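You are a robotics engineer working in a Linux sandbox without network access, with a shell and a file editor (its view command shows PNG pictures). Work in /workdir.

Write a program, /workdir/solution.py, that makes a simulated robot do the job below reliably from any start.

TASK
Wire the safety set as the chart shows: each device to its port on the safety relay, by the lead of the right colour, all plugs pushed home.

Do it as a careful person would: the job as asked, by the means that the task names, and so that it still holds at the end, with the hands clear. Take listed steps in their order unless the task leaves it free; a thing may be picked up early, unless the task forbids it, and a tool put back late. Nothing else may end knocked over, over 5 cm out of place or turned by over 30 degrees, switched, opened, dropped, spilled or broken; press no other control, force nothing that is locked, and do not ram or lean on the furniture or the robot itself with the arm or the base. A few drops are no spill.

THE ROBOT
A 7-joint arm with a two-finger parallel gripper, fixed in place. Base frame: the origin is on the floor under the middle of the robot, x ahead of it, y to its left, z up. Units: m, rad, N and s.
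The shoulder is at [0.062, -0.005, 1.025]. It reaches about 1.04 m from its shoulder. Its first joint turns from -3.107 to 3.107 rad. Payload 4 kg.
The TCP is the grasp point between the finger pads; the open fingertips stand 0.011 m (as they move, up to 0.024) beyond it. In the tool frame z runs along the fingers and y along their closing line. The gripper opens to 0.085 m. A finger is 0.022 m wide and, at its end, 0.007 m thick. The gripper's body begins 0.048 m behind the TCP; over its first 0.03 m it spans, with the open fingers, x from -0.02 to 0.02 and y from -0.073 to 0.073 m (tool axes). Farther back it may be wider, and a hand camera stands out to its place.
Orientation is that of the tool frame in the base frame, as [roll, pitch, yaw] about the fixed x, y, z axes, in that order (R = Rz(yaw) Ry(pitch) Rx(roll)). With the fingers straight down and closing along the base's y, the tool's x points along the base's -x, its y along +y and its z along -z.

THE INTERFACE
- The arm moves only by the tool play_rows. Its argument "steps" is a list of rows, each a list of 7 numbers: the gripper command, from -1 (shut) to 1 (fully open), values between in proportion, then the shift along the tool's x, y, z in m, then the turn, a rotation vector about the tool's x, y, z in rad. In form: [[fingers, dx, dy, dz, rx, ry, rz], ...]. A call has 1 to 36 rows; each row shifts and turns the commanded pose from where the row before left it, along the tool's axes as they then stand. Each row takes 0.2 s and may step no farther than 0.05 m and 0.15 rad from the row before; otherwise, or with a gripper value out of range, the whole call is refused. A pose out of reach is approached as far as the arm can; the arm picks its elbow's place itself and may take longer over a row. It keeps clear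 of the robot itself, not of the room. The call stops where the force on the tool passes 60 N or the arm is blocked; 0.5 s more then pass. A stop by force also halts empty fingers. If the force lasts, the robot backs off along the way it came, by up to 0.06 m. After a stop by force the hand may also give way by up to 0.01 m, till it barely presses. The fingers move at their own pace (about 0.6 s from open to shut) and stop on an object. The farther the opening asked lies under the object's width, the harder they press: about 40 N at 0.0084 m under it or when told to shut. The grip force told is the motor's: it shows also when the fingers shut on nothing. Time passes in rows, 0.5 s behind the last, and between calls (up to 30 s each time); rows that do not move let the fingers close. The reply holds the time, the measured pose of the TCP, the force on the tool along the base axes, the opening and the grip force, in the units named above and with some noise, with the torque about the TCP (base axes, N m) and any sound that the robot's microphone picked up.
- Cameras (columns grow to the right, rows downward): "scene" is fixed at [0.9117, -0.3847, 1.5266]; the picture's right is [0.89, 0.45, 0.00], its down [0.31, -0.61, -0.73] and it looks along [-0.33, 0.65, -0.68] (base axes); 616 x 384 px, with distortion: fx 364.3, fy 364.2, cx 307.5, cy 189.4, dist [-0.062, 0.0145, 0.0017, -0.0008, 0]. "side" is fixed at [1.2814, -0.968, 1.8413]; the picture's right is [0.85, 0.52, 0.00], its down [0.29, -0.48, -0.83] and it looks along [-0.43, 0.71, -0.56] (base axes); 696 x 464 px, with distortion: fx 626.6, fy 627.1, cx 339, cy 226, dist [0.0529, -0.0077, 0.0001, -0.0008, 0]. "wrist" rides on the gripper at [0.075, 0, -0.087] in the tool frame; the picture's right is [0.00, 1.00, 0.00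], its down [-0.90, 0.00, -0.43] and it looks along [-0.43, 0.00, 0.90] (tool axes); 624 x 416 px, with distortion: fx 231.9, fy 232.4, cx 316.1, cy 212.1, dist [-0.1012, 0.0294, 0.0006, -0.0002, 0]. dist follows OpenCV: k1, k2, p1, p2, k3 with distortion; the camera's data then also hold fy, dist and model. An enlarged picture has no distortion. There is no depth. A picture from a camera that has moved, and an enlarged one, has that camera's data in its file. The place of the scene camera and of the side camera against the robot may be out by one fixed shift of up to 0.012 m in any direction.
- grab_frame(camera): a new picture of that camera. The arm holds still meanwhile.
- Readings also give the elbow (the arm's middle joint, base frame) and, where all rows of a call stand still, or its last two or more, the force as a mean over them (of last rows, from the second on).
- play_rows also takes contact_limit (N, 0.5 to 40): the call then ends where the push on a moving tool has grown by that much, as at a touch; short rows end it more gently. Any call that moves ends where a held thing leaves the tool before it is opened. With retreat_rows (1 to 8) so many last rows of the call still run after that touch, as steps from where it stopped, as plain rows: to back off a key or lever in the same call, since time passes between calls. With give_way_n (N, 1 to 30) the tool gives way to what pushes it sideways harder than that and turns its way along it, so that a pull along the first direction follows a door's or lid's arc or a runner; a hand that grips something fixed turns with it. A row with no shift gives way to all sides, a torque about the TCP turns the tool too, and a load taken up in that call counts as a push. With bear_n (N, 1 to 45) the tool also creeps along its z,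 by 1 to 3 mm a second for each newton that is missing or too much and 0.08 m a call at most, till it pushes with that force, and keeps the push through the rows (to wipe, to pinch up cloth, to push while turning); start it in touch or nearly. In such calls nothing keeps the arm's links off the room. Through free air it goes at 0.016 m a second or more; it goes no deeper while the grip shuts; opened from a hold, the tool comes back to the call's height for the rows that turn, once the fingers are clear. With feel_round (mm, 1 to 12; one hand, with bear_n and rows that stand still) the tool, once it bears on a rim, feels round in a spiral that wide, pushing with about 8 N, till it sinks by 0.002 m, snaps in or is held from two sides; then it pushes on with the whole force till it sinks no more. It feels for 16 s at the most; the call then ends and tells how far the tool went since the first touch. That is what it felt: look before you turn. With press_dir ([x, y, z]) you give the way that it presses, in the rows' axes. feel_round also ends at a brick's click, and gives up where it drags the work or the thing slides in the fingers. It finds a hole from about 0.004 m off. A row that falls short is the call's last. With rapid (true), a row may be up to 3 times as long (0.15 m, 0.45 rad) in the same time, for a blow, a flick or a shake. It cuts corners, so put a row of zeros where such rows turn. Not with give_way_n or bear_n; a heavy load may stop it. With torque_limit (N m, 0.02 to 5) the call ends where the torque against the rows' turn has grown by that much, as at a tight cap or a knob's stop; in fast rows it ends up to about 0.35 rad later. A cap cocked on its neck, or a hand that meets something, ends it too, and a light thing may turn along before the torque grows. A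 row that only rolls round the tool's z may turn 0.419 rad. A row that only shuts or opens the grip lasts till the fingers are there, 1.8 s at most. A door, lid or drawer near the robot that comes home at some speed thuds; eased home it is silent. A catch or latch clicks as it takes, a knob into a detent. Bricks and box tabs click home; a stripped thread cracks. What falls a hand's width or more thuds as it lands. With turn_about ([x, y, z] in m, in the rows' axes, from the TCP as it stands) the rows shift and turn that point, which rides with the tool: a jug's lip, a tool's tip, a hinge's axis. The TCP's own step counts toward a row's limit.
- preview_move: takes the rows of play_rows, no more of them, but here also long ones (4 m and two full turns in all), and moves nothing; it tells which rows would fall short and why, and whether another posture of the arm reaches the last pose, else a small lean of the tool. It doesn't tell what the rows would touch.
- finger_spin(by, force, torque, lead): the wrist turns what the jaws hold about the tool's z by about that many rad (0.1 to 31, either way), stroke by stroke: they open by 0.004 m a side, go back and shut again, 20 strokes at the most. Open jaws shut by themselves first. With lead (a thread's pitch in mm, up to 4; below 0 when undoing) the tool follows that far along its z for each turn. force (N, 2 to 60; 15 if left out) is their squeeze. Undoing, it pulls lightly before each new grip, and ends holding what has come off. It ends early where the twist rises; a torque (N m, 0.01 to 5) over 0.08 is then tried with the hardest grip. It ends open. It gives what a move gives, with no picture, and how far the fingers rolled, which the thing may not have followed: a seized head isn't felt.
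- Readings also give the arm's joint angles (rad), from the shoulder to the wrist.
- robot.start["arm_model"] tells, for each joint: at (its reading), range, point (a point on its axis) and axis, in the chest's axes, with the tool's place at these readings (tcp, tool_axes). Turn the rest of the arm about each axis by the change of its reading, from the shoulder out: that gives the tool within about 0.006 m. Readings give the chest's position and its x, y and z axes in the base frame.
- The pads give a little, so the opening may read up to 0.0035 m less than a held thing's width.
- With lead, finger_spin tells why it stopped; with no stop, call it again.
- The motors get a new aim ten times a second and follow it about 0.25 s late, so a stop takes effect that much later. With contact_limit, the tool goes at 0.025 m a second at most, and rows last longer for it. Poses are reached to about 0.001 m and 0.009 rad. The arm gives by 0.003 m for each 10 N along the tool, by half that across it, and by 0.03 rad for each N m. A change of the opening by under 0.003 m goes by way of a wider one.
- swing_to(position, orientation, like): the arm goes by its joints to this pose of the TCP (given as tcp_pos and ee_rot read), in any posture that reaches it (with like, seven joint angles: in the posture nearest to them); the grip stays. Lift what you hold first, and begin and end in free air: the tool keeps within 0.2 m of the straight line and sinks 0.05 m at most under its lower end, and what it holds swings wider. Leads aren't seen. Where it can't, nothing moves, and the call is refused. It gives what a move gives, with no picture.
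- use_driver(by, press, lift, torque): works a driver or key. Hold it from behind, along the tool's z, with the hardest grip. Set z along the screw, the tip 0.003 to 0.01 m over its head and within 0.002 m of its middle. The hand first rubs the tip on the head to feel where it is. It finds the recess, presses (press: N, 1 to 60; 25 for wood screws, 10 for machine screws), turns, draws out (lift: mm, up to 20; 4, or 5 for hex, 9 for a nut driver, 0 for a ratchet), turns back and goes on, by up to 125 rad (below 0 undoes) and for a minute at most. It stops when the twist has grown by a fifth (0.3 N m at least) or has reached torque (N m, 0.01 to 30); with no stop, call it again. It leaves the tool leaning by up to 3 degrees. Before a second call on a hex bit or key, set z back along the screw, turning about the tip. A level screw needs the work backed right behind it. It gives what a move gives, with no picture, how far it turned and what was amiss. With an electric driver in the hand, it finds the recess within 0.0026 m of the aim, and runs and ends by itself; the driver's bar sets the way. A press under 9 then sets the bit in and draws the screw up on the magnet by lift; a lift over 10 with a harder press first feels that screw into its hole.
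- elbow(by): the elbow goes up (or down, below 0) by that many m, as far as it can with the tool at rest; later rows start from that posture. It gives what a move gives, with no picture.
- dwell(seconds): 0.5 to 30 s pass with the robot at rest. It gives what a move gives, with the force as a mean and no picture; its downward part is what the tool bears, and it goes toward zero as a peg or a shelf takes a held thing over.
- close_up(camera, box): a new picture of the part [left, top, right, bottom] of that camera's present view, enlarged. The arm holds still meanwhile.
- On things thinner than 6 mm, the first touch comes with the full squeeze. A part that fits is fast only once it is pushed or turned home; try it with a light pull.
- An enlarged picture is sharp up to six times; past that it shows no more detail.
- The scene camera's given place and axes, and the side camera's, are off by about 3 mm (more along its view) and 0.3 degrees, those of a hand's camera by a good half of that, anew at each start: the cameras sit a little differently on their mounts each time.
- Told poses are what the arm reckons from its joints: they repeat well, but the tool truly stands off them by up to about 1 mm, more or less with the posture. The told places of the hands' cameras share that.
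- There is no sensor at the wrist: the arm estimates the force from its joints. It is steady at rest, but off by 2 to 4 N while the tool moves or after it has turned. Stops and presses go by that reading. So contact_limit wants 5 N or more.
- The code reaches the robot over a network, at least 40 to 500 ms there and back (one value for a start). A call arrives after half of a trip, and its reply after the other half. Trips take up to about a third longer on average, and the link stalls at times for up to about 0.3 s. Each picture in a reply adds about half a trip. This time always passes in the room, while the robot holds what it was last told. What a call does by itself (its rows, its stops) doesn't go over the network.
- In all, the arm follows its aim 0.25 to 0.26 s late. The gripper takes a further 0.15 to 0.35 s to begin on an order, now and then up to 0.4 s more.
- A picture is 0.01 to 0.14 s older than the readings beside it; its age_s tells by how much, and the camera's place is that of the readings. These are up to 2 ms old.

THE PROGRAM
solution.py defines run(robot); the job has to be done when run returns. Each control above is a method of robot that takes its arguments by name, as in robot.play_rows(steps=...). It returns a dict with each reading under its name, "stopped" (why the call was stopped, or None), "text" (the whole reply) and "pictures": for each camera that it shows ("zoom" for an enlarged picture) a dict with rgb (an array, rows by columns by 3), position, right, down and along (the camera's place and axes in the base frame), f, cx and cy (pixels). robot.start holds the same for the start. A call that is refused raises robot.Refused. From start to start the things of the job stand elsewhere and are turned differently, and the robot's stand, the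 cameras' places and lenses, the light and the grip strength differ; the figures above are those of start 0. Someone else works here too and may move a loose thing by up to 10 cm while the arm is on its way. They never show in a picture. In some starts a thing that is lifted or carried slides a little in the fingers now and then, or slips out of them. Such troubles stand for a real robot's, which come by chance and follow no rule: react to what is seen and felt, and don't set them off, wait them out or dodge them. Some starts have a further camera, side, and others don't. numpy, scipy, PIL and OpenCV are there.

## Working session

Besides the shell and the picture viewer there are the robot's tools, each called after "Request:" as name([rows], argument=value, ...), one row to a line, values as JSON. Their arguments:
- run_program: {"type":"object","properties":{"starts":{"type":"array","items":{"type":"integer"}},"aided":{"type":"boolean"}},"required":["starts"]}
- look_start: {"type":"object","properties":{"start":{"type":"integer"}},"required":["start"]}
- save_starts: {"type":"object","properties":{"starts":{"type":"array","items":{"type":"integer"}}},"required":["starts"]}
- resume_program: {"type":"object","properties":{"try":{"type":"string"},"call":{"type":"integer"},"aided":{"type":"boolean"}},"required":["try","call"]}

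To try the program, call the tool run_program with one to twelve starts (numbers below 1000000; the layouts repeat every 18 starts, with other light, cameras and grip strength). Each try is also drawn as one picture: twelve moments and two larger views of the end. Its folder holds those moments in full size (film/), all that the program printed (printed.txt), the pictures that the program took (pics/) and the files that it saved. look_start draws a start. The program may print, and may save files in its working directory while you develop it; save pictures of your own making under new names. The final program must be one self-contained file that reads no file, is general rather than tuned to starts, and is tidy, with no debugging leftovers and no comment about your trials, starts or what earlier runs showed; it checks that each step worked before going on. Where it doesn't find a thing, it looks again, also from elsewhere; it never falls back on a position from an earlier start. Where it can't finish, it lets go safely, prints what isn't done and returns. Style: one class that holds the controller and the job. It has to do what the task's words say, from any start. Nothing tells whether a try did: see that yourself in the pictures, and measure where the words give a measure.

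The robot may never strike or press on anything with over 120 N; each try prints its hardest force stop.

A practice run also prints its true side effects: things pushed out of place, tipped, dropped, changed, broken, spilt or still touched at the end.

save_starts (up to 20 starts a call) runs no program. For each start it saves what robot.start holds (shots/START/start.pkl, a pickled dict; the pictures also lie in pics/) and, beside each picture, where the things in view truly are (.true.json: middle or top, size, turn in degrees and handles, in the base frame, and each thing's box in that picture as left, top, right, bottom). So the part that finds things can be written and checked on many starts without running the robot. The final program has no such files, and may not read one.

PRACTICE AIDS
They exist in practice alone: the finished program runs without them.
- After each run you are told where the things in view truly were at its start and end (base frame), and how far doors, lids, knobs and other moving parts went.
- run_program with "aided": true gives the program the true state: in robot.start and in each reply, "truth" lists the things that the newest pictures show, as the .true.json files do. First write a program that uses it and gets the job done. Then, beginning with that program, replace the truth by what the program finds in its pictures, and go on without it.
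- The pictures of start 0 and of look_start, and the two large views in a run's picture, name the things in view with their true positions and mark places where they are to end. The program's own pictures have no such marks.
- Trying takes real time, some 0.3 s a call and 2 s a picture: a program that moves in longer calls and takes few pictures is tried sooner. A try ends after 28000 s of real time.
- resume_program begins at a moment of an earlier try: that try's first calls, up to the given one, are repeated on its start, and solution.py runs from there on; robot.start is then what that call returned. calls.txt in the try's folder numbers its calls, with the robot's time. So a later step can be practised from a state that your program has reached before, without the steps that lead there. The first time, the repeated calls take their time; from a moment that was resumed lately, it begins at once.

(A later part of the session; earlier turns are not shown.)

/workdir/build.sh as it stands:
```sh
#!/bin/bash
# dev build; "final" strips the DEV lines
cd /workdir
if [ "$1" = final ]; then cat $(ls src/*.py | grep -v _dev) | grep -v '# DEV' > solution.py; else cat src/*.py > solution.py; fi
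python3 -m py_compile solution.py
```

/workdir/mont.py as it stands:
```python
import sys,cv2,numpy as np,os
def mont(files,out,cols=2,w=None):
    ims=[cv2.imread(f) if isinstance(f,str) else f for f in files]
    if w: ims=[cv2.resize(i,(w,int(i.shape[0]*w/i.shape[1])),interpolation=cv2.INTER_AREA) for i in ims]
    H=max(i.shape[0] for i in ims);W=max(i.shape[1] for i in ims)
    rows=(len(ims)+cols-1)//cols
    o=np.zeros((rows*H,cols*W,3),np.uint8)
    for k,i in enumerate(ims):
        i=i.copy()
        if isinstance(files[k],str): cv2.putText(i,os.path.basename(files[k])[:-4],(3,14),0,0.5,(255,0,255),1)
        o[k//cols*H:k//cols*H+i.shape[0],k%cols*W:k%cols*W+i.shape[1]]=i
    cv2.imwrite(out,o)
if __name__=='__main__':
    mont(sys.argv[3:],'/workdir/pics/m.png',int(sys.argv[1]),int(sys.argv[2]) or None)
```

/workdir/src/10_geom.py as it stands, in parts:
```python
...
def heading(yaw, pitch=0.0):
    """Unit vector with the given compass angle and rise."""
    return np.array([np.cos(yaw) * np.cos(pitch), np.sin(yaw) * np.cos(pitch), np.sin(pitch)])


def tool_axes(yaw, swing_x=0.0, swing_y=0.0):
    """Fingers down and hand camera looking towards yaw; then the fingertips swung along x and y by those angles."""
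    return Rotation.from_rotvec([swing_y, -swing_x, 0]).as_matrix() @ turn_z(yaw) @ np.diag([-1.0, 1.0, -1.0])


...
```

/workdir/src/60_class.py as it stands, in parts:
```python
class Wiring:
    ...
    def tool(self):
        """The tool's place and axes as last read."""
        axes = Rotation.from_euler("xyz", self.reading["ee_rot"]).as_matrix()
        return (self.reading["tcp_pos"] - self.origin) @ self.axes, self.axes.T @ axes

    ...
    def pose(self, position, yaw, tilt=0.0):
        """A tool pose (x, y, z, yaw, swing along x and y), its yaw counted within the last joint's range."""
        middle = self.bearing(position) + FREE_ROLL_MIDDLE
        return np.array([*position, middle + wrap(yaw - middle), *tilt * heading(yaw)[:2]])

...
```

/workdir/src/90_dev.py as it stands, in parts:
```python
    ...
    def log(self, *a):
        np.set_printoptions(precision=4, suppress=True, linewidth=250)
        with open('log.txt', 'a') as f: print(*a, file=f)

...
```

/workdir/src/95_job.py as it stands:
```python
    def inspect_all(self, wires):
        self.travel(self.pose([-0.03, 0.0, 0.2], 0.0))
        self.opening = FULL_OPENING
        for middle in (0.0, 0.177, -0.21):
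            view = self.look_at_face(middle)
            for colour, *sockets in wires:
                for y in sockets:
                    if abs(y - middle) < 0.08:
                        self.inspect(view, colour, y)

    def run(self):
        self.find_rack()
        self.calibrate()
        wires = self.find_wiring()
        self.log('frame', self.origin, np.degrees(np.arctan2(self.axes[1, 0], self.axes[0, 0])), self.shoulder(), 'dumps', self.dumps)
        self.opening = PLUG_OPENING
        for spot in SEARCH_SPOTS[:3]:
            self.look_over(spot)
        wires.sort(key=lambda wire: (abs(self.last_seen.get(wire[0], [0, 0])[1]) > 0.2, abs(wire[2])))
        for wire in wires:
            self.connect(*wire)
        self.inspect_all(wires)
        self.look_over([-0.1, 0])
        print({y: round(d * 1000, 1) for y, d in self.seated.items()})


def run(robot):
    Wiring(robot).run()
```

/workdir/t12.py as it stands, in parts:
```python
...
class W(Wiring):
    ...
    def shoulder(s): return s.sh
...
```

View /workdir/pics/m.png

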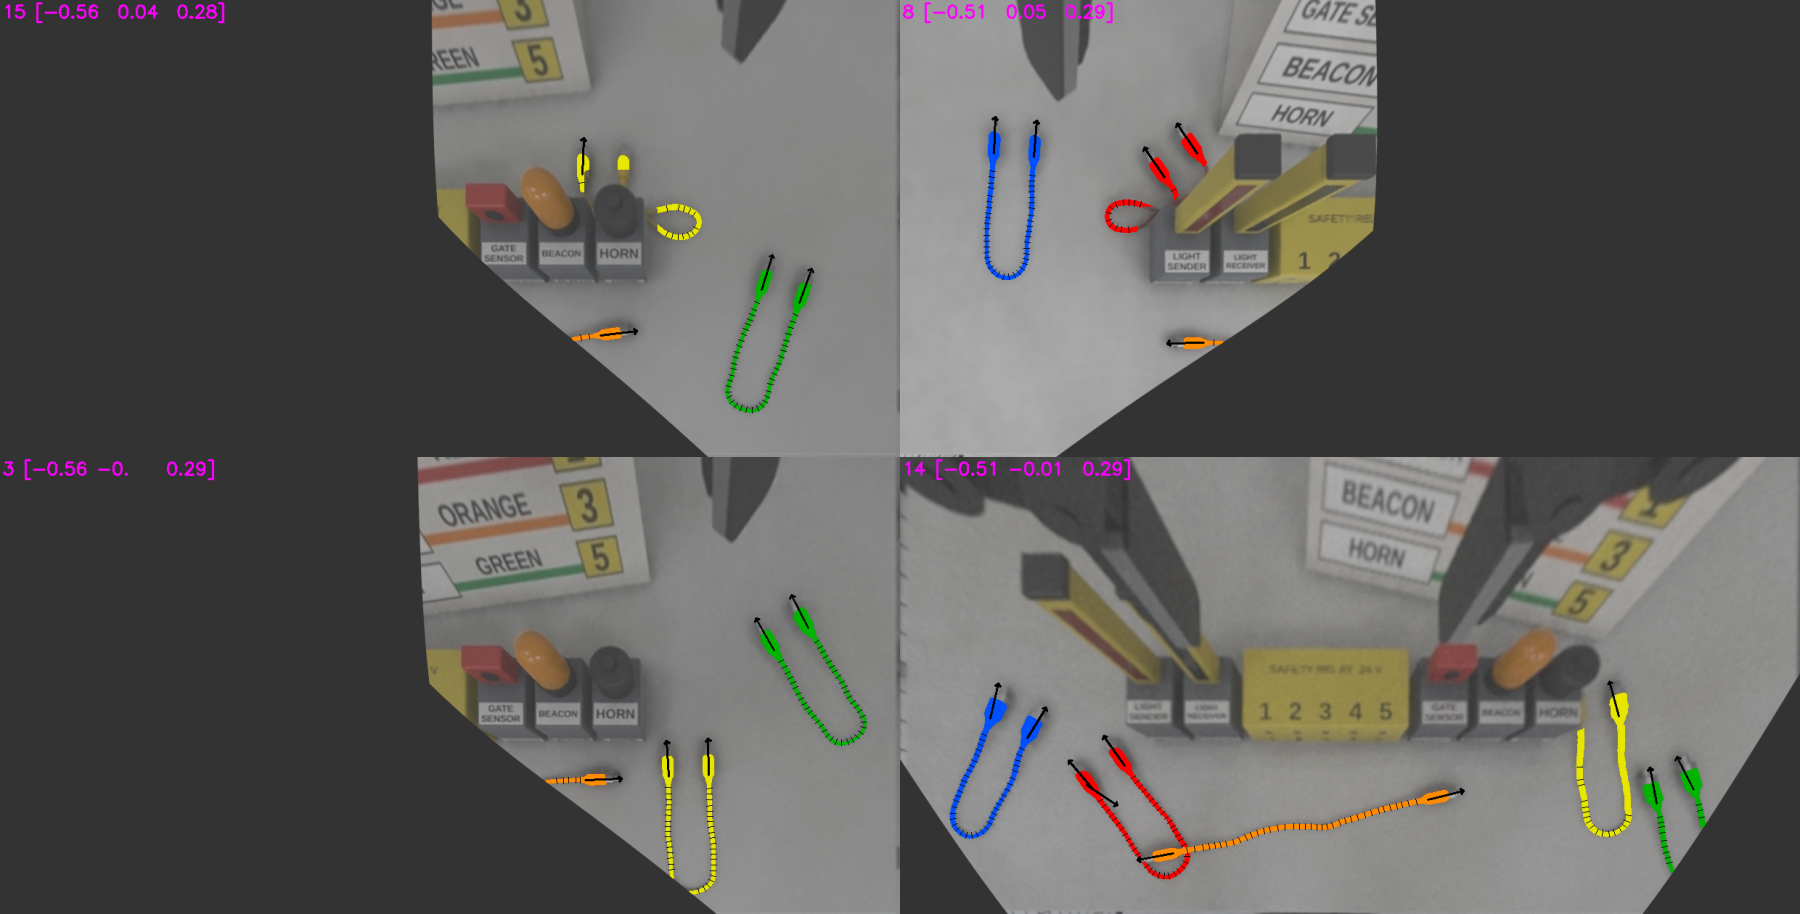

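```bash
cd /workdir && python3 - <<'E'
import re
s=open('src/95_job.py').read()
s=s.replace("        wires.sort(","""        for d in (0.70, 0.71, 0.72, 0.725, 0.73, 0.735):  # DEV
            P = self.pose([*(self.shoulder()[:2] + d * heading(-0.6)[:2]), 0.024], 0.0)  # DEV
            p, R = self.tool()  # DEV
            r = self.robot.preview_move(steps=[[0, *((P[:3] - p) @ R).tolist(), *Rotation.from_matrix(R.T @ tool_axes(*P[3:])).as_rotvec().tolist()]])  # DEV
            self.log('reach', d, r['text'][:300])  # DEV
        wires.sort(""")
open('src/95_job.py','w').write(s)
E
./build.sh
```

```text
(no output)
```

Request:
run_program(starts=[1,3,8,14,16,17])

```text
start 1: the program did not end by itself; ended at 564 s after 236 calls; force stops 0; side effects: ss blue lead a is still touched; picture: runs/016_start1/film.png
truly, at the start (base frame, m): yellow lead middle [0.418, -0.279, 0.743]; yellow plug middle [0.531, -0.274, 0.748], turned -102.0 degrees; yellow plug middle [0.519, -0.328, 0.748], turned -102.0 degrees; blue lead middle [0.38, 0.488, 0.743]; blue plug middle [0.493, 0.484, 0.748], turned -106.0 degrees; blue plug middle [0.478, 0.431, 0.748], turned -106.0 degrees; red lead middle [0.531, 0.398, 0.743]; red plug middle [0.644, 0.425, 0.748], turned -103.0 degrees; red plug middle [0.631, 0.371, 0.748], turned -103.0 degrees; orange lead middle [0.388, 0.097, 0.743]; orange plug middle [0.397, 0.293, 0.748], turned 172.0 degrees; orange plug middle [0.382, -0.098, 0.748], turned 3.0 degrees; green lead middle [0.445, -0.492, 0.743]; green plug middle [0.535, -0.423, 0.748], turned -67.0 degrees; green plug middle [0.557, -0.474, 0.748], turned -67.0 degrees
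truly, at the end (base frame, m): yellow lead middle [0.449, -0.317, 0.743]; yellow plug middle [0.561, -0.291, 0.748], turned -92.0 degrees; yellow plug middle [0.557, -0.348, 0.748], turned -90.0 degrees; blue lead middle [0.395, 0.368, 1.001]; blue plug middle [0.397, 0.309, 1.152], turned -170.0 degrees; blue plug middle [0.384, 0.368, 0.805], turned 13.0 degrees; red lead middle [0.534, 0.398, 0.743]; red plug middle [0.645, 0.426, 0.748], turned -105.0 degrees; red plug middle [0.636, 0.366, 0.748], turned -103.0 degrees; orange lead middle [0.315, -0.11, 0.729]; orange plug middle [0.245, -0.087, 0.588], turned -9.0 degrees; orange plug middle [0.483, -0.147, 0.778], turned 90.0 degrees; green lead middle [0.445, -0.492, 0.743]; green plug middle [0.535, -0.423, 0.748], turned -67.0 degrees; green plug middle [0.557, -0.474, 0.748], turned -67.0 degrees
Traceback (most recent call last):
  File "solution.py", line 1068, in run
    Wiring(robot).run()
    ~~~~~~~~~~~~~~~~~^^
  File "solution.py", line 1061, in run
    self.connect(*wire)
    ~~~~~~~~~~~~^^^^^^^
  File "solution.py", line 1008, in connect
    self.connect_first(colour, port, device, holding=True)
    ~~~~~~~~~~~~~~~~~~^^^^^^^^^^^^^^^^^^^^^^^^^^^^^^^^^^^^
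  File "solution.py", line 974, in connect_first
    if not (self.lay_out(np.array(landing), y) and self.plug_in(colour, y)):
            ~~~~~~~~~~~~^^^^^^^^^^^^^^^^^^^^^^
  File "solution.py", line 874, in lay_out
    return (self.lift_clear(self.pose([*start, HANG_Z], toward))
            ~~~~~~~~~~~~~~~^^^^^^^^^^^^^^^^^^^^^^^^^^^^^^^^^^^^^
  File "solution.py", line 866, in lift_clear
    return self.slide([0, 0, 0.04], step=0.01) and self.go(*way, target, step=0.03, still=5)
                                                   ~~~~~~~^^^^^^^^^^^^^^^^^^^^^^^^^^^^^^^^^^
  File "solution.py", line 598, in go
    return self.play([(pose[:3], tool_axes(*pose[3:])) for pose in path], **options)
           ~~~~~~~~~^^^^^^^^^^^^^^^^^^^^^^^^^^^^^^^^^^^^^^^^^^^^^^^^^^^^^^^^^^^^^^^^
  File "solution.py", line 585, in play
    self.trace(position if first + 36 >= len(rows) else None)  # DEV
    ~~~~~~~~~~^^^^^^^^^^^^^^^^^^^^^^^^^^^^^^^^^^^^^^^^^^^^^^^
  File "solution.py", line 1020, in trace
    if L['t'] > DEV_LIMIT: raise KeyboardInterrupt('dev limit')
                           ^^^^^^^^^^^^^^^^^^^^^^^^^^^^^^^^^^^^
KeyboardInterrupt: dev limit

start 3: the program did not end by itself; ended at 561 s after 234 calls; force stops 0; side effects: none; picture: runs/016_start3/film.png
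truly, at the start (base frame, m): yellow lead middle [0.613, 0.039, 0.743]; yellow plug middle [0.667, 0.138, 0.748], turned -43.0 degrees; yellow plug middle [0.708, 0.1, 0.748], turned -43.0 degrees; blue lead middle [0.11, 0.664, 0.743]; blue plug middle [0.137, 0.773, 0.748], turned -28.0 degrees; blue plug middle [0.186, 0.747, 0.748], turned -28.0 degrees; red lead middle [0.288, 0.655, 0.743]; red plug middle [0.328, 0.761, 0.748], turned -35.0 degrees; red plug middle [0.373, 0.729, 0.748], turned -35.0 degrees; orange lead middle [0.444, 0.32, 0.743]; orange plug middle [0.302, 0.455, 0.748], turned -139.0 degrees; orange plug middle [0.587, 0.186, 0.748], turned 52.0 degrees; green lead middle [0.889, 0.049, 0.743]; green plug middle [0.885, 0.162, 0.748], turned -12.0 degrees; green plug middle [0.939, 0.151, 0.748], turned -12.0 degrees
truly, at the end (base frame, m): yellow lead middle [0.613, 0.039, 0.743]; yellow plug middle [0.667, 0.138, 0.748], turned -43.0 degrees; yellow plug middle [0.708, 0.1, 0.748], turned -43.0 degrees; blue lead middle [0.33, 0.258, 0.728]; blue plug middle [0.464, 0.361, 0.778], turned -45.0 degrees; blue plug middle [0.281, 0.208, 0.584], turned -156.0 degrees; red lead middle [0.398, 0.297, 0.766]; red plug middle [0.387, 0.437, 0.778], turned -45.0 degrees; red plug middle [0.539, 0.286, 0.778], turned -45.0 degrees; orange lead middle [0.449, 0.246, 0.758]; orange plug middle [0.587, 0.238, 0.778], turned 135.0 degrees; orange plug middle [0.438, 0.386, 0.778], turned 135.0 degrees; green lead middle [0.889, 0.049, 0.743]; green plug middle [0.885, 0.162, 0.748], turned -12.0 degrees; green plug middle [0.939, 0.151, 0.748], turned -12.0 degrees; wiring chart middle [0.715, 0.536, 0.873], turned -36.0 degrees
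Traceback (most recent call last):
  File "solution.py", line 1068, in run
    Wiring(robot).run()
    ~~~~~~~~~~~~~~~~~^^
  File "solution.py", line 1061, in run
    self.connect(*wire)
    ~~~~~~~~~~~~^^^^^^^
  File "solution.py", line 1005, in connect
    self.connect_first(colour, port, device)
    ~~~~~~~~~~~~~~~~~~^^^^^^^^^^^^^^^^^^^^^^
  File "solution.py", line 970, in connect_first
    if not holding and not (grip and self.pick(colour, *grip)):
                                     ~~~~~~~~~^^^^^^^^^^^^^^^
  File "solution.py", line 831, in pick
    if self.go(pose + [0, 0, 0.018, 0, 0, 0]) and self.go(pose, step=0.005, contact_limit=10):
       ~~~~~~~^^^^^^^^^^^^^^^^^^^^^^^^^^^^^^^
  File "solution.py", line 598, in go
    return self.play([(pose[:3], tool_axes(*pose[3:])) for pose in path], **options)
           ~~~~~~~~~^^^^^^^^^^^^^^^^^^^^^^^^^^^^^^^^^^^^^^^^^^^^^^^^^^^^^^^^^^^^^^^^
  File "solution.py", line 585, in play
    self.trace(position if first + 36 >= len(rows) else None)  # DEV
    ~~~~~~~~~~^^^^^^^^^^^^^^^^^^^^^^^^^^^^^^^^^^^^^^^^^^^^^^^
  File "solution.py", line 1020, in trace
    if L['t'] > DEV_LIMIT: raise KeyboardInterrupt('dev limit')
                           ^^^^^^^^^^^^^^^^^^^^^^^^^^^^^^^^^^^^
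KeyboardInterrupt: dev limit

start 8: the program did not end by itself; ended at 566 s after 250 calls; force stops 1, the hardest at 60 N; side effects: ss yellow lead a is still touched; picture: runs/016_start8/film.png
truly, at the start (base frame, m): yellow lead middle [0.801, 0.065, 0.743]; yellow plug middle [0.795, 0.178, 0.748], turned -12.0 degrees; yellow plug middle [0.849, 0.167, 0.748], turned -12.0 degrees; blue lead middle [0.199, 0.694, 0.743]; blue plug middle [0.265, 0.786, 0.748], turned -50.0 degrees; blue plug middle [0.301, 0.743, 0.748], turned -50.0 degrees; red lead middle [0.363, 0.568, 0.747]; red plug middle [0.399, 0.605, 0.748], turned -8.0 degrees; red plug middle [0.454, 0.597, 0.748], turned -8.0 degrees; orange lead middle [0.398, 0.266, 0.743]; orange plug middle [0.258, 0.403, 0.748], turned -139.0 degrees; orange plug middle [0.54, 0.131, 0.748], turned 51.0 degrees; green lead middle [0.805, -0.013, 0.745]; green plug middle [0.875, 0.076, 0.748], turned -53.0 degrees; green plug middle [0.91, 0.032, 0.748], turned -52.0 degrees; wiring chart middle [0.697, 0.471, 0.873], turned -52.0 degrees
truly, at the end (base frame, m): yellow lead middle [0.294, 0.203, 0.731]; yellow plug middle [0.388, 0.313, 0.819], turned 136.0 degrees; yellow plug middle [0.305, 0.149, 0.569], turned -138.0 degrees; blue lead middle [0.334, 0.281, 0.76]; blue plug middle [0.338, 0.416, 0.778], turned -45.0 degrees; blue plug middle [0.464, 0.29, 0.778], turned -45.0 degrees; red lead middle [0.393, 0.18, 0.751]; red plug middle [0.539, 0.215, 0.778], turned 135.0 degrees; red plug middle [0.3, 0.296, 0.748], turned 159.0 degrees; orange lead middle [0.449, 0.177, 0.756]; orange plug middle [0.438, 0.315, 0.778], turned 135.0 degrees; orange plug middle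 [0.587, 0.167, 0.778], turned -45.0 degrees; green lead middle [1.08, 0.203, 0.743]; green plug middle [1.091, 0.344, 0.748], turned -20.0 degrees; green plug middle [1.22, 0.18, 0.748], turned -84.0 degrees; wiring chart middle [0.697, 0.471, 0.873], turned -52.0 degrees
Traceback (most recent call last):
  File "solution.py", line 1068, in run
    Wiring(robot).run()
    ~~~~~~~~~~~~~~~~~^^
  File "solution.py", line 1061, in run
    self.connect(*wire)
    ~~~~~~~~~~~~^^^^^^^
  File "solution.py", line 1005, in connect
    self.connect_first(colour, port, device)
    ~~~~~~~~~~~~~~~~~~^^^^^^^^^^^^^^^^^^^^^^
  File "solution.py", line 974, in connect_first
    if not (self.lay_out(np.array(landing), y) and self.plug_in(colour, y)):
            ~~~~~~~~~~~~^^^^^^^^^^^^^^^^^^^^^^
  File "solution.py", line 875, in lay_out
    and self.go(touch, self.pose((touch[:3] + end[:3]) / 2, toward), end, step=0.02))
        ~~~~~~~^^^^^^^^^^^^^^^^^^^^^^^^^^^^^^^^^^^^^^^^^^^^^^^^^^^^^^^^^^^^^^^^^^^^^
  File "solution.py", line 598, in go
    return self.play([(pose[:3], tool_axes(*pose[3:])) for pose in path], **options)
           ~~~~~~~~~^^^^^^^^^^^^^^^^^^^^^^^^^^^^^^^^^^^^^^^^^^^^^^^^^^^^^^^^^^^^^^^^
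  File "solution.py", line 585, in play
    self.trace(position if first + 36 >= len(rows) else None)  # DEV
    ~~~~~~~~~~^^^^^^^^^^^^^^^^^^^^^^^^^^^^^^^^^^^^^^^^^^^^^^^
  File "solution.py", line 1020, in trace
    if L['t'] > DEV_LIMIT: raise KeyboardInterrupt('dev limit')
                           ^^^^^^^^^^^^^^^^^^^^^^^^^^^^^^^^^^^^
KeyboardInterrupt: dev limit

start 14: the program did not end by itself; ended at 562 s after 226 calls; force stops 0; side effects: ss yellow lead b is still touched; picture: runs/016_start14/film.png
truly, at the start (base frame, m): yellow lead middle [0.647, 0.049, 0.743]; yellow plug middle [0.692, 0.152, 0.748], turned -38.0 degrees; yellow plug middle [0.736, 0.118, 0.748], turned -38.0 degrees; blue lead middle [0.032, 0.653, 0.743]; blue plug middle [0.127, 0.715, 0.748], turned -71.0 degrees; blue plug middle [0.145, 0.662, 0.748], turned -71.0 degrees; red lead middle [0.151, 0.445, 0.743]; red plug middle [0.143, 0.558, 0.748], turned -10.0 degrees; red plug middle [0.197, 0.548, 0.748], turned -10.0 degrees; orange lead middle [0.307, 0.302, 0.743]; orange plug middle [0.143, 0.409, 0.748], turned -128.0 degrees; orange plug middle [0.472, 0.197, 0.748], turned 62.0 degrees; green lead middle [0.662, -0.109, 0.743]; green plug middle [0.685, 0.002, 0.748], turned -26.0 degrees; green plug middle [0.734, -0.023, 0.748], turned -26.0 degrees
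truly, at the end (base frame, m): yellow lead middle [0.217, 0.368, 0.751]; yellow plug middle [0.132, 0.517, 0.748], turned 10.0 degrees; yellow plug middle [0.367, 0.364, 0.779], turned -45.0 degrees; blue lead middle [0.346, 0.362, 0.759]; blue plug middle [0.428, 0.325, 0.778], turned -45.0 degrees; blue plug middle [0.303, 0.451, 0.778], turned -45.0 degrees; red lead middle [0.365, 0.263, 0.765]; red plug middle [0.503, 0.25, 0.778], turned -45.0 degrees; red plug middle [0.352, 0.402, 0.778], turned -44.0 degrees; orange lead middle [0.414, 0.212, 0.756]; orange plug middle [0.403, 0.351, 0.778], turned -42.0 degrees; orange plug middle [0.552, 0.202, 0.778], turned 136.0 degrees; green lead middle [0.662, -0.109, 0.743]; green plug middle [0.685, 0.002, 0.748], turned -26.0 degrees; green plug middle [0.734, -0.023, 0.748], turned -26.0 degrees; wiring chart middle [0.755, 0.423, 0.873], turned -58.0 degrees
Traceback (most recent call last):
  File "solution.py", line 1068, in run
    Wiring(robot).run()
    ~~~~~~~~~~~~~~~~~^^
  File "solution.py", line 1061, in run
    self.connect(*wire)
    ~~~~~~~~~~~~^^^^^^^
  File "solution.py", line 1008, in connect
    self.connect_first(colour, port, device, holding=True)
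    ~~~~~~~~~~~~~~~~~~^^^^^^^^^^^^^^^^^^^^^^^^^^^^^^^^^^^^
  File "solution.py", line 974, in connect_first
    if not (self.lay_out(np.array(landing), y) and self.plug_in(colour, y)):
                                                   ~~~~~~~~~~~~^^^^^^^^^^^
  File "solution.py", line 925, in plug_in
    self.play([(home[0] - [PIN_END - NUT_END + 0.004, 0, 0], home[1])])
    ~~~~~~~~~^^^^^^^^^^^^^^^^^^^^^^^^^^^^^^^^^^^^^^^^^^^^^^^^^^^^^^^^^^
  File "solution.py", line 585, in play
    self.trace(position if first + 36 >= len(rows) else None)  # DEV
    ~~~~~~~~~~^^^^^^^^^^^^^^^^^^^^^^^^^^^^^^^^^^^^^^^^^^^^^^^
  File "solution.py", line 1020, in trace
    if L['t'] > DEV_LIMIT: raise KeyboardInterrupt('dev limit')
                           ^^^^^^^^^^^^^^^^^^^^^^^^^^^^^^^^^^^^
KeyboardInterrupt: dev limit

start 16: the program did not end by itself; ended at 561 s after 234 calls; force stops 0; side effects: ss red lead b is still touched; picture: runs/016_start16/film.png
truly, at the start (base frame, m): yellow lead middle [0.634, -0.067, 0.745]; yellow plug middle [0.644, 0.046, 0.748], turned -19.0 degrees; yellow plug middle [0.696, 0.028, 0.748], turned -21.0 degrees; blue lead middle [0.137, 0.572, 0.743]; blue plug middle [0.147, 0.685, 0.748], turned -19.0 degrees; blue plug middle [0.199, 0.666, 0.748], turned -19.0 degrees; red lead middle [0.133, 0.435, 0.743]; red plug middle [0.189, 0.533, 0.748], turned -44.0 degrees; red plug middle [0.229, 0.494, 0.748], turned -44.0 degrees; orange lead middle [0.395, 0.251, 0.743]; orange plug middle [0.301, 0.423, 0.748], turned -156.0 degrees; orange plug middle [0.492, 0.081, 0.748], turned 34.0 degrees; green lead middle [0.725, -0.059, 0.743]; green plug middle [0.819, 0.005, 0.748], turned -70.0 degrees; green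 plug middle [0.838, -0.048, 0.748], turned -71.0 degrees
truly, at the end (base frame, m): yellow lead middle [0.634, -0.067, 0.745]; yellow plug middle [0.644, 0.046, 0.748], turned -19.0 degrees; yellow plug middle [0.696, 0.028, 0.748], turned -21.0 degrees; blue lead middle [0.404, 0.316, 0.776]; blue plug middle [0.464, 0.29, 0.778], turned -45.0 degrees; blue plug middle [0.338, 0.416, 0.778], turned -45.0 degrees; red lead middle [0.403, 0.205, 0.749]; red plug middle [0.384, 0.359, 0.748], turned -6.0 degrees; red plug middle [0.529, 0.205, 0.778], turned -45.0 degrees; orange lead middle [0.448, 0.176, 0.758]; orange plug middle [0.438, 0.315, 0.778], turned 111.0 degrees; orange plug middle [0.587, 0.167, 0.778], turned 135.0 degrees; green lead middle [0.725, -0.059, 0.743]; green plug middle [0.819, 0.005, 0.748], turned -70.0 degrees; green plug middle [0.838, -0.048, 0.748], turned -71.0 degrees; wiring chart middle [0.732, 0.416, 0.873], turned -54.0 degrees
Traceback (most recent call last):
  File "solution.py", line 1068, in run
    Wiring(robot).run()
    ~~~~~~~~~~~~~~~~~^^
  File "solution.py", line 1061, in run
    self.connect(*wire)
    ~~~~~~~~~~~~^^^^^^^
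  File "solution.py", line 1008, in connect
    self.connect_first(colour, port, device, holding=True)
    ~~~~~~~~~~~~~~~~~~^^^^^^^^^^^^^^^^^^^^^^^^^^^^^^^^^^^^
  File "solution.py", line 974, in connect_first
    if not (self.lay_out(np.array(landing), y) and self.plug_in(colour, y)):
                                                   ~~~~~~~~~~~~^^^^^^^^^^^
  File "solution.py", line 925, in plug_in
    self.play([(home[0] - [PIN_END - NUT_END + 0.004, 0, 0], home[1])])
    ~~~~~~~~~^^^^^^^^^^^^^^^^^^^^^^^^^^^^^^^^^^^^^^^^^^^^^^^^^^^^^^^^^^
  File "solution.py", line 585, in play
    self.trace(position if first + 36 >= len(rows) else None)  # DEV
    ~~~~~~~~~~^^^^^^^^^^^^^^^^^^^^^^^^^^^^^^^^^^^^^^^^^^^^^^^
  File "solution.py", line 1020, in trace
    if L['t'] > DEV_LIMIT: raise KeyboardInterrupt('dev limit')
                           ^^^^^^^^^^^^^^^^^^^^^^^^^^^^^^^^^^^^
KeyboardInterrupt: dev limit

start 17: the program did not end by itself; ended at 560 s after 253 calls; force stops 0; side effects: ss red lead b is still touched; picture: runs/016_start17/film.png
truly, at the start (base frame, m): yellow lead middle [0.556, -0.387, 0.743]; yellow plug middle [0.669, -0.386, 0.748], turned -104.0 degrees; yellow plug middle [0.656, -0.439, 0.748], turned -104.0 degrees; blue lead middle [0.571, 0.364, 0.743]; blue plug middle [0.667, 0.423, 0.748], turned -73.0 degrees; blue plug middle [0.684, 0.37, 0.748], turned -73.0 degrees; red lead middle [0.577, 0.289, 0.743]; red plug middle [0.687, 0.317, 0.748], turned -90.0 degrees; red plug middle [0.686, 0.261, 0.748], turned -91.0 degrees; orange lead middle [0.386, -0.035, 0.743]; orange plug middle [0.445, 0.152, 0.748], turned 158.0 degrees; orange plug middle [0.33, -0.222, 0.748], turned -12.0 degrees;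 green lead middle [0.517, -0.5, 0.743]; green plug middle [0.624, -0.536, 0.748], turned -123.0 degrees; green plug middle [0.594, -0.582, 0.748], turned -123.0 degrees; wiring chart middle [0.789, -0.096, 0.873], turned -89.0 degrees
truly, at the end (base frame, m): yellow lead middle [0.653, -0.396, 0.743]; yellow plug middle [0.76, -0.412, 0.748], turned -113.0 degrees; yellow plug middle [0.757, -0.431, 0.748], turned -99.0 degrees; blue lead middle [0.384, 0.012, 0.762]; blue plug middle [0.483, -0.073, 0.778], turned 90.0 degrees; blue plug middle [0.483, 0.105, 0.778], turned 90.0 degrees; red lead middle [0.331, 0.162, 1.005]; red plug middle [0.316, 0.166, 0.813], turned 13.0 degrees; red plug middle [0.369, 0.103, 1.152], turned -166.0 degrees; orange lead middle [0.385, -0.164, 0.749]; orange plug middle [0.387, -0.352, 0.748], turned 15.0 degrees; orange plug middle [0.483, -0.037, 0.778], turned 90.0 degrees; green lead middle [0.698, -0.601, 0.743]; green plug middle [0.812, -0.641, 0.748], turned -123.0 degrees; green plug middle [0.762, -0.689, 0.748], turned -123.0 degrees
Traceback (most recent call last):
  File "solution.py", line 1068, in run
    Wiring(robot).run()
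    ~~~~~~~~~~~~~~~~~^^
  File "solution.py", line 1061, in run
    self.connect(*wire)
    ~~~~~~~~~~~~^^^^^^^
  File "solution.py", line 1005, in connect
    self.connect_first(colour, port, device)
    ~~~~~~~~~~~~~~~~~~^^^^^^^^^^^^^^^^^^^^^^
  File "solution.py", line 974, in connect_first
    if not (self.lay_out(np.array(landing), y) and self.plug_in(colour, y)):
            ~~~~~~~~~~~~^^^^^^^^^^^^^^^^^^^^^^
  File "solution.py", line 874, in lay_out
    return (self.lift_clear(self.pose([*start, HANG_Z], toward))
            ~~~~~~~~~~~~~~~^^^^^^^^^^^^^^^^^^^^^^^^^^^^^^^^^^^^^
  File "solution.py", line 866, in lift_clear
    return self.slide([0, 0, 0.04], step=0.01) and self.go(*way, target, step=0.03, still=5)
                                                   ~~~~~~~^^^^^^^^^^^^^^^^^^^^^^^^^^^^^^^^^^
  File "solution.py", line 598, in go
    return self.play([(pose[:3], tool_axes(*pose[3:])) for pose in path], **options)
           ~~~~~~~~~^^^^^^^^^^^^^^^^^^^^^^^^^^^^^^^^^^^^^^^^^^^^^^^^^^^^^^^^^^^^^^^^
  File "solution.py", line 585, in play
    self.trace(position if first + 36 >= len(rows) else None)  # DEV
    ~~~~~~~~~~^^^^^^^^^^^^^^^^^^^^^^^^^^^^^^^^^^^^^^^^^^^^^^^
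  File "solution.py", line 1020, in trace
    if L['t'] > DEV_LIMIT: raise KeyboardInterrupt('dev limit')
                           ^^^^^^^^^^^^^^^^^^^^^^^^^^^^^^^^^^^^
KeyboardInterrupt: dev limit
```

```bash
cd /workdir; grep -v '^  \.' runs/016_start1/log.txt | cut -c1-260
```

```text
rack 5 [ 0.1 -0.3 -6.4] 0.0001 mount [-0. -0.  0.] [0.1 0.2 0.1 0.  0. ]
touch -0.0035314167673256916
rack 22 [ 1.9 -0.1  0. ] -0.0037 mount [-0.2  0.   3.5] [0.2 0.1 0.3 0.3 0.2 0.1 0.1 0.5 0.4 0.3 0.4 0.3 0.1 0.2 0.3 0.2 0.1 0.2 0.2 0.2 0.3 0.3]
[[0.0, 0.0, 0.77, 0.0, 0.0], [0.0, 0.0, 0.0, 0.0, 0.92], [1.0, 0.0, 0.0, 0.0, 0.0], [0.0, 1.0, 0.0, 0.0, 0.0], [0.0, 0.0, 0.0, 0.75, 0.0]]
[[0.48, 0.98, 0.66, 0.56, 0.42], [0.74, 0.48, 0.5, 0.99, 0.41], [0.98, 0.46, 0.6, 0.66, 0.35], [0.63, 0.67, 0.98, 0.59, 0.57], [0.5, 0.41, 0.59, 0.48, 0.97]]
[[0.81, 0.55, 0.53, 0.37, 0.41], [0.62, 0.83, 0.43, 0.34, 0.38], [0.5, 0.4, 0.81, 0.35, 0.4], [0.34, 0.37, 0.32, 0.93, 0.56], [0.27, 0.32, 0.26, 0.38, 0.94]]
chart [ 0.1891 -0.1404 -0.064 ] 0.8981285095214844 [ 0.1902 -0.1393 -0.0685] [('yellow', 0.036, 0.212), ('blue', -0.036, 0.142), ('red', 0.072, -0.142), ('orange', 0.0, -0.21), ('green', -0.072, -0.278)]
frame [0.501  0.0616 0.7401] -0.20598339043619693 [-0.4409 -0.0631  0.2847] dumps 15
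reach 0.7 every row is in reach
reach 0.71 every row is in reach
reach 0.72 every row is in reach
reach 0.725 every row is in reach
reach 0.73 every row is in reach
reach 0.735 every row is in reach
first orange [-0.11  0.11] -0.21
pick orange [-0.1177 -0.1593  0.0078 -1.6316  0.    ] [-0.1177 -0.1593  0.0248 -1.6316  0.      0.    ]
  fit 21 [-0.1177 -0.156   0.0073 -1.6052  0.0262] 1.0
  held 22 [ 1.  -0.6 -0.  -4.5 61.6] 1.0 socket [ 0.  -0.3  0. ]
  push orange -0.21 short -0.3 True
  inspect 23 orange -0.21 [  0.4  -0.4   0.3  -1.1 -22.2] 0.98
second orange 0.0
pick orange [-0.1783 -0.1669  0.0078  0.9484  0.    ] [-0.1783 -0.1669  0.0248  0.9484  0.      0.    ]
  not there None
second orange 0.0
first orange [-0.11  0.11] -0.21
  held 35 [-0.3 -0.5  0.4 -1.9 -3.5] 1.0 socket [-0.  -0.3  0.3]
  push orange -0.21 short -0.0 True
  inspect 36 orange -0.21 [ 0.4 -0.3  0.3 -9.3 -5.8] 1.0
second orange 0.0
first orange [-0.11  0.11] -0.21
  held 45 [ 0.1 -0.4  0.2 -1.9 95.1] 1.0 socket [0.  0.  0.5]
  push orange -0.21 short -0.4 True
  inspect 46 orange -0.21 [  0.4  -0.3   0.3  -3.7 -39.7] 1.0
first blue [-0.11   0.284] -0.036
pick blue [-0.0112  0.4225  0.0078 -0.2516  0.    ] [-0.0112  0.4225  0.0248 -0.2516  0.      0.    ]
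  fit 49 [-0.0131  0.4236  0.0078 -0.2748  0.0261] 1.0
  held 50 [ 0.7 -0.3  0.5 -3.9 26.4] 1.0 socket [ 0.  -0.3  0.2]
  push blue -0.036 short -0.4 True
  inspect 51 blue -0.036 [ 0.3 -0.2 -0.   1.7 -2.6] 0.98
second blue 0.142
first blue [-0.11   0.284] -0.036
  held 62 [ 0.4 -0.2 -0.7 -3.6 -0.9] 1.0 socket [ 0.   0.  -0.2]
  push blue -0.036 short -0.3 True
  inspect 63 blue -0.036 [  0.4  -0.4   0.  -11.4  -4.6] 1.0
second blue 0.142
first blue [-0.11   0.284] -0.036
  held 71 [ 0.1  0.1  0.3 -5.9 -3.7] 1.0 socket [ 0. -0. -0.]
  push blue -0.036 short -0.5 True
  inspect 72 blue -0.036 [  0.4  -0.1   0.2   4.2 -27.6] 0.98
second blue 0.142
first blue [-0.11   0.284] -0.036
```

View /workdir/runs/016_start1/film.png

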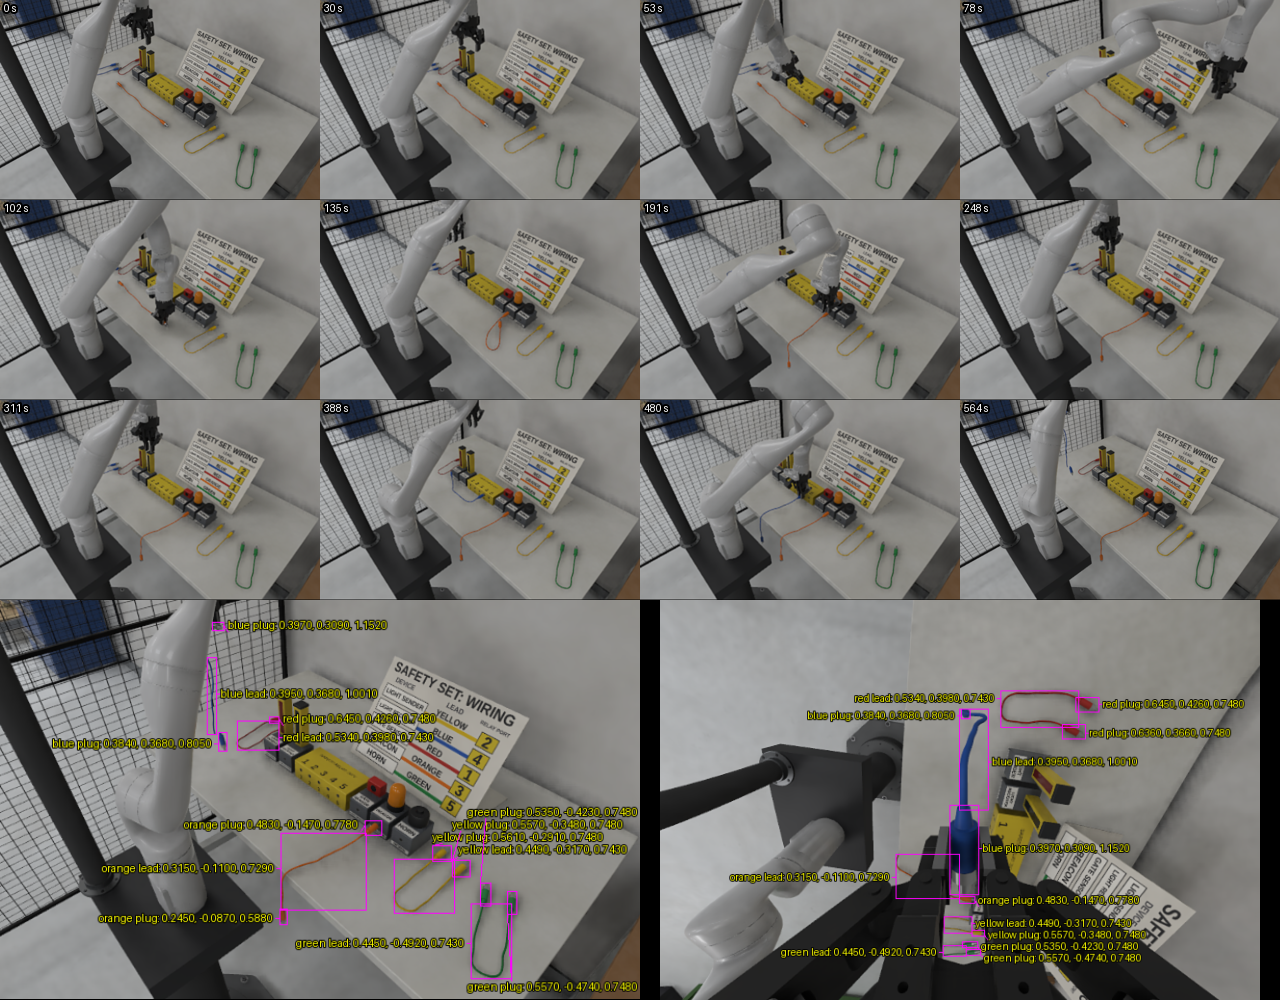

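```bash
cd /workdir && awk '/first orange/{c++} c>=1 && c<3' runs/016_start1/log.txt | cut -c1-150 | head -60; python3 dv.py "(16,1)" 3 620 23 24 25 26 37 52 53 64 73
```

```text
first orange [-0.11  0.11] -0.21
  . 19 89.6 [-0.0398  0.0579  0.3097] err [ 0.1 -0.8 -0.3] ang [ 0.29  -0.     0.002] F [ 1.3  1.7 -1.3] gap 0.0285 J [-0.5  0.6 -1.3  1.5 -2.6 -1.5 -
pick orange [-0.1177 -0.1593  0.0078 -1.6316  0.    ] [-0.1177 -0.1593  0.0248 -1.6316  0.      0.    ]
  . 20 96.4 [-0.1157 -0.1588  0.0701] err [1.9 0.5 0.3] ang [-1.626  0.004  0.002] F [ 1.4 -0.9 -1.3] gap 0.0285 J [-0.7  0.6 -0.6  2.2 -2.6 -0.6 -1.9
  fit 21 [-0.1177 -0.156   0.0073 -1.6052  0.0262] 1.0
  . 21 98.4 [-0.1183 -0.1562  0.0423] err [-0.7 -0.7 -0.5] ang [-1.607  0.    -0.005] F [ 1.1 -3.1 -1.9] gap 0.0285 J [-0.7  0.6 -0.5  2.2 -2.5 -0.5 -
  . 21 100.2 [-0.1165 -0.1556  0.0253] err [ 1.1 -0.1  0.5] ang [-1.607 -0.007  0.002] F [-0.6  3.8 -1.6] gap 0.0285 J [-0.6  0.7 -0.5  2.2 -2.4 -0.4 
  . 21 102.1 [-0.1165 -0.1554  0.0253] err [-0.   0.2  0. ] ang [-1.607 -0.007  0.002] F [-0.3  3.5 -1.1] gap 0.0147 J [-0.6  0.7 -0.5  2.2 -2.4 -0.4 
  . 21 104.3 [-0.1176 -0.1557  0.0652] err [-1.1 -0.3 -0.1] ang [-1.607 -0.007  0.002] F [ 1.   3.  -2.7] gap 0.0147 J [-0.7  0.6 -0.6  2.2 -2.5 -0.6 
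  . 21 110.5 [-0.1069  0.0748  0.4296] err [-2.3 -0.6 -0.4] ang [-1.413  0.004 -0.001] F [-0.7  1.8 -0.6] gap 0.0144 J [-0.4  0.2 -1.1  1.3 -2.9 -1.7 
  . 21 118.5 [-0.0601 -0.2089  0.0951] err [-0.1  1.1  0.1] ang [0.002 0.002 0.006] F [ 1.5  5.5 -0.1] gap 0.0147 J [-1.1  0.9 -1.1  1.9 -2.2 -1.  -0.
  . 21 120.1 [-0.0496 -0.2098  0.0546] err [ 0.   0.2 -0.4] ang [ 0.002 -0.002 -0.006] F [-0.8  3.5 -0.8] gap 0.0147 J [-1.   0.9 -1.1  1.9 -2.1 -1.  
  held 22 [ 1.  -0.6 -0.  -4.5 61.6] 1.0 socket [ 0.  -0.3  0. ]
  . 22 121.8 [-0.0375 -0.2096  0.055 ] err [ 0.1 -0.2 -0. ] ang [ 0.    -0.058 -0.002] F [-1.9  5.6 -0.4] gap 0.0147 J [-1.   1.  -1.1  1.8 -2.2 -1.1 
  . 22 123.0 [-0.0375 -0.2098  0.0551] err [ 0.1 -0.4  0.1] ang [ 0.    -0.063 -0.009] F [-1.5  4.5 -0.6] gap 0.0147 J [-1.   1.  -1.1  1.8 -2.2 -1.1 
  . 22 126.2 [-0.0223 -0.21    0.0556] err [-5.8 -0.1  0.5] ang [ 0.009 -0.072 -0.009] F [-10.5   2.3   4.7] gap 0.0147 J [-0.9  1.  -1.   1.8 -2.2 -1
  push orange -0.21 short -0.3 True
  . 22 128.7 [-0.0224 -0.21    0.0556] err [-0.1 -0.   0. ] ang [ 0.007 -0.072 -0.009] F [ 0.7  0.6 -1. ] gap 0.0225 J [-0.9  1.  -1.   1.8 -2.2 -1.1 
  . 22 130.5 [-0.0169 -0.2092  0.0947] err [ 5.5  0.8 -0.3] ang [ 0.007 -0.059 -0.009] F [1.7 1.4 0.8] gap 0.0225 J [-0.9  0.9 -1.1  1.7 -2.2 -1.2 -0.
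  inspect 23 orange -0.21 [  0.4  -0.4   0.3  -1.1 -22.2] 0.98
second orange 0.0
  . 23 135.4 [-0.0417  0.1442  0.3101] err [ 1.8 -0.6  0.1] ang [ 0.48  -0.003  0.   ] F [ 1.2 -0.9  0.7] gap 0.0225 J [-0.2  0.7 -1.3  1.4 -2.5 -1.6 
  . 24 139.6 [-0.0011 -0.2527  0.309 ] err [-0.3 -0.4 -1. ] ang [-0.408 -0.006  0.003] F [ 1.  -1.3 -0.5] gap 0.0225 J [-1.   0.7 -1.2  1.3 -2.5 -1.6 
pick orange [-0.1783 -0.1669  0.0078  0.9484  0.    ] [-0.1783 -0.1669  0.0248  0.9484  0.      0.    ]
  . 25 145.5 [-0.1772 -0.1669  0.0696] err [ 1.  -0.  -0.2] ang [ 0.951  0.002 -0.   ] F [1.  1.2 2. ] gap 0.0285 J [-1.2  0.9 -1.3  2.3 -2.  -1.   0.
  not there None
second orange 0.0
  . 26 151.3 [-0.1059 -0.2749  0.3104] err [-0.  -0.9  0.4] ang [-0.562 -0.    -0.001] F [-0.5 -0.6 -0.7] gap 0.0285 J [-1.4  0.5 -1.3  1.6 -2.7 -1.4 
  . 27 157.2 [-0.0149  0.3855  0.3088] err [-1.   0.  -1.2] ang [0.813 0.042 0.042] F [-0.1  1.3  0.9] gap 0.0285 J [ 0.5  0.9 -1.1  0.7 -2.3 -1.7 -0.
  . 28 163.9 [ 0.0234 -0.4624  0.3112] err [-3.2  0.3  1.2] ang [-0.714  0.003 -0.   ] F [ 2.5 -2.7 -0.5] gap 0.0285 J [-1.   0.9 -0.9  0.6 -2.4 -1.8 
  . 29 168.8 [-0.0475  0.0137  0.3093] err [-1.  -0.7 -0.7] ang [ 0.199 -0.001 -0.004] F [ 1.2 -0.2  0.1] gap 0.0285 J [-0.6  0.5 -1.3  1.6 -2.6 -1.5 
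  . 30 172.6 [-0.0657 -0.2509  0.3096] err [-0.6 -0.1 -0.4] ang [-0.462  0.001  0.006] F [ 0.5 -0.1  0.2] gap 0.0285 J [-1.2  0.5 -1.2  1.5 -2.7 -1.5 
  . 31 177.8 [0.1388 0.2047 0.3077] err [ 1.6 -0.1 -2.3] ang [0.429 0.095 0.04 ] F [1.  0.3 0.2] gap 0.0285 J [ 0.2  0.9 -1.1  0.7 -2.3 -1.7 -0.3]
  . 32 182.4 [ 0.1551 -0.2648  0.3096] err [ 0.9 -0.  -0.4] ang [-0.325 -0.    -0.   ] F [ 0.3 -0.2  0.7] gap 0.0285 J [-0.5  1.  -1.   0.5 -2.4 -1.9 
  . 33 186.0 [0.1748 0.006  0.3104] err [ 0.1 -0.1  0.4] ang [0.112 0.002 0.004] F [0.4 0.5 2. ] gap 0.0285 J [-0.1  0.9 -1.   0.6 -2.3 -1.8 -0.3]
  . 34 191.0 [-0.0229 -0.2107  0.0858] err [-0.7 -0.7  0.8] ang [ 0.002 -0.002 -0.002] F [ 2.   0.9 -0.4] gap 0.0225 J [-1.   0.9 -1.   1.8 -2.2 -1.  
  . 34 193.4 [-0.0223 -0.2104  0.0555] err [-0.1 -0.4  0.5] ang [ 0.002 -0.002 -0.002] F [0.9 0.3 2. ] gap 0.0225 J [-0.9  0.9 -1.   1.8 -2.2 -0.9 -0.
  . 34 195.3 [-0.0225 -0.2101  0.0557] err [-0.1  0.3  0.2] ang [ 0.002 -0.002 -0.002] F [0.4 0.8 1.2] gap 0.0147 J [-0.9  0.9 -1.   1.8 -2.2 -0.9 -0.
  . 34 197.7 [-0.0472 -0.2101  0.0551] err [ 0.3  0.  -0.6] ang [ 0.002 -0.002 -0.002] F [-0.8 -0.3  2.6] gap 0.0147 J [-1.   0.9 -1.   1.9 -2.2 -0.9 
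first orange [-0.11  0.11] -0.21
  . 34 199.7 [-0.048  -0.2098  0.0957] err [-0.8  0.3  0.6] ang [ 0.     0.    -0.002] F [-0.6 -0.   0.8] gap 0.0147 J [-1.   0.8 -1.1  1.9 -2.3 -1.  
  . 34 207.1 [-0.1038  0.0752  0.43  ] err [ 0.8 -0.2 -0. ] ang [-1.422  0.002 -0.002] F [-1.2 -3.1 -2.3] gap 0.0147 J [-0.4  0.2 -1.1  1.3 -2.9 -1.7 
  . 34 215.1 [-0.0597 -0.2089  0.0946] err None ang [ 0.    -0.001  0.004] F [0.6 0.3 1.5] gap 0.0147 J [-1.1  0.8 -1.1  1.9 -2.2 -1.  -0.5]
  . 34 216.1 [-0.0597 -0.2087  0.095 ] err [ 0.3  1.3 -0. ] ang [ 0.    -0.001  0.002] F [-0.3 -0.   1.8] gap 0.0147 J [-1.   0.8 -1.1  1.9 -2.2 -1.  
  . 34 217.7 [-0.0492 -0.2097  0.0549] err [ 0.4  0.3 -0.1] ang [ 0.    -0.001  0.002] F [-2.5 -0.   1.8] gap 0.0147 J [-1.   0.9 -1.   1.9 -2.2 -0.9 
  held 35 [-0.3 -0.5  0.4 -1.9 -3.5] 1.0 socket [-0.  -0.3  0.3]
  . 35 219.5 [-0.0376 -0.2101  0.0549] err [-0.2 -0.5  0.1] ang [ 0.007  0.004 -0.004] F [-0.9 -1.   0.1] gap 0.0147 J [-1.   0.9 -1.   1.9 -2.2 -0.9 
  . 35 220.6 [-0.0374 -0.2092  0.0542] err [ 0.   0.4 -0.6] ang [-0.002  0.004  0.009] F [-3.6 -1.4 -1.1] gap 0.0147 J [-1.   0.9 -1.   1.9 -2.2 -0.9 
  . 35 223.8 [-0.0224 -0.21    0.0556] err [-6.  -0.7  1.4] ang [-0.    -0.005  0.007] F [-11.4  -0.1   8.8] gap 0.0147 J [-0.9  0.9 -1.   1.8 -2.2 -1
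  push orange -0.21 short -0.0 True
  . 35 226.2 [-0.0224 -0.21    0.0556] err [0. 0. 0.] ang [ 0.002 -0.005  0.009] F [ 0.2 -0.5  2.5] gap 0.0225 J [-0.9  0.9 -1.   1.8 -2.2 -1.  -0.5]
  . 35 228.0 [-0.017  -0.2091  0.0943] err [ 5.4  0.9 -0.7] ang [0.    0.002 0.002] F [2.  1.3 0.6] gap 0.0225 J [-1.   0.9 -1.1  1.8 -2.2 -1.  -0.4]
  inspect 36 orange -0.21 [ 0.4 -0.3  0.3 -9.3 -5.8] 1.0
second orange 0.0
  . 36 232.8 [-0.044   0.1443  0.3113] err [-0.5 -0.5  1.3] ang [0.482 0.001 0.002] F [2.  0.1 1.3] gap 0.0225 J [-0.2  0.6 -1.3  1.4 -2.5 -1.5 -0.5]
  . 37 236.5 [-0.0144  0.3853  0.3102] err [-0.5 -0.2  0.2] ang [0.81  0.038 0.042] F [1.8 1.6 2.5] gap 0.0225 J [ 0.5  0.9 -1.1  0.7 -2.3 -1.7 -0.3]
  . 38 243.1 [ 0.0271 -0.4631  0.3091] err [ 0.5 -0.4 -0.9] ang [-0.703  0.003  0.004] F [2.1 0.6 1.9] gap 0.0225 J [-0.9  0.9 -0.9  0.6 -2.4 -1.8 -0.
  . 39 247.8 [-0.0446  0.0154  0.3091] err [ 1.8  0.9 -0.9] ang [ 0.19  -0.005 -0.001] F [1.2 1.8 1.4] gap 0.0225 J [-0.6  0.5 -1.3  1.5 -2.6 -1.5 -0.
  . 40 251.4 [-0.066  -0.2293  0.3102] err [ 0.6 -0.8  0.2] ang [-0.415  0.002  0.001] F [ 2.4 -1.4 -0.4] gap 0.0225 J [-1.2  0.5 -1.2  1.5 -2.7 -1.4 
  . 41 256.5 [0.1375 0.2051 0.3087] err [ 0.3  0.3 -1.3] ang [0.431 0.097 0.041] F [1.2 1.7 5. ] gap 0.0225 J [ 0.2  0.9 -1.1  0.7 -2.3 -1.7 -0.3]
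```

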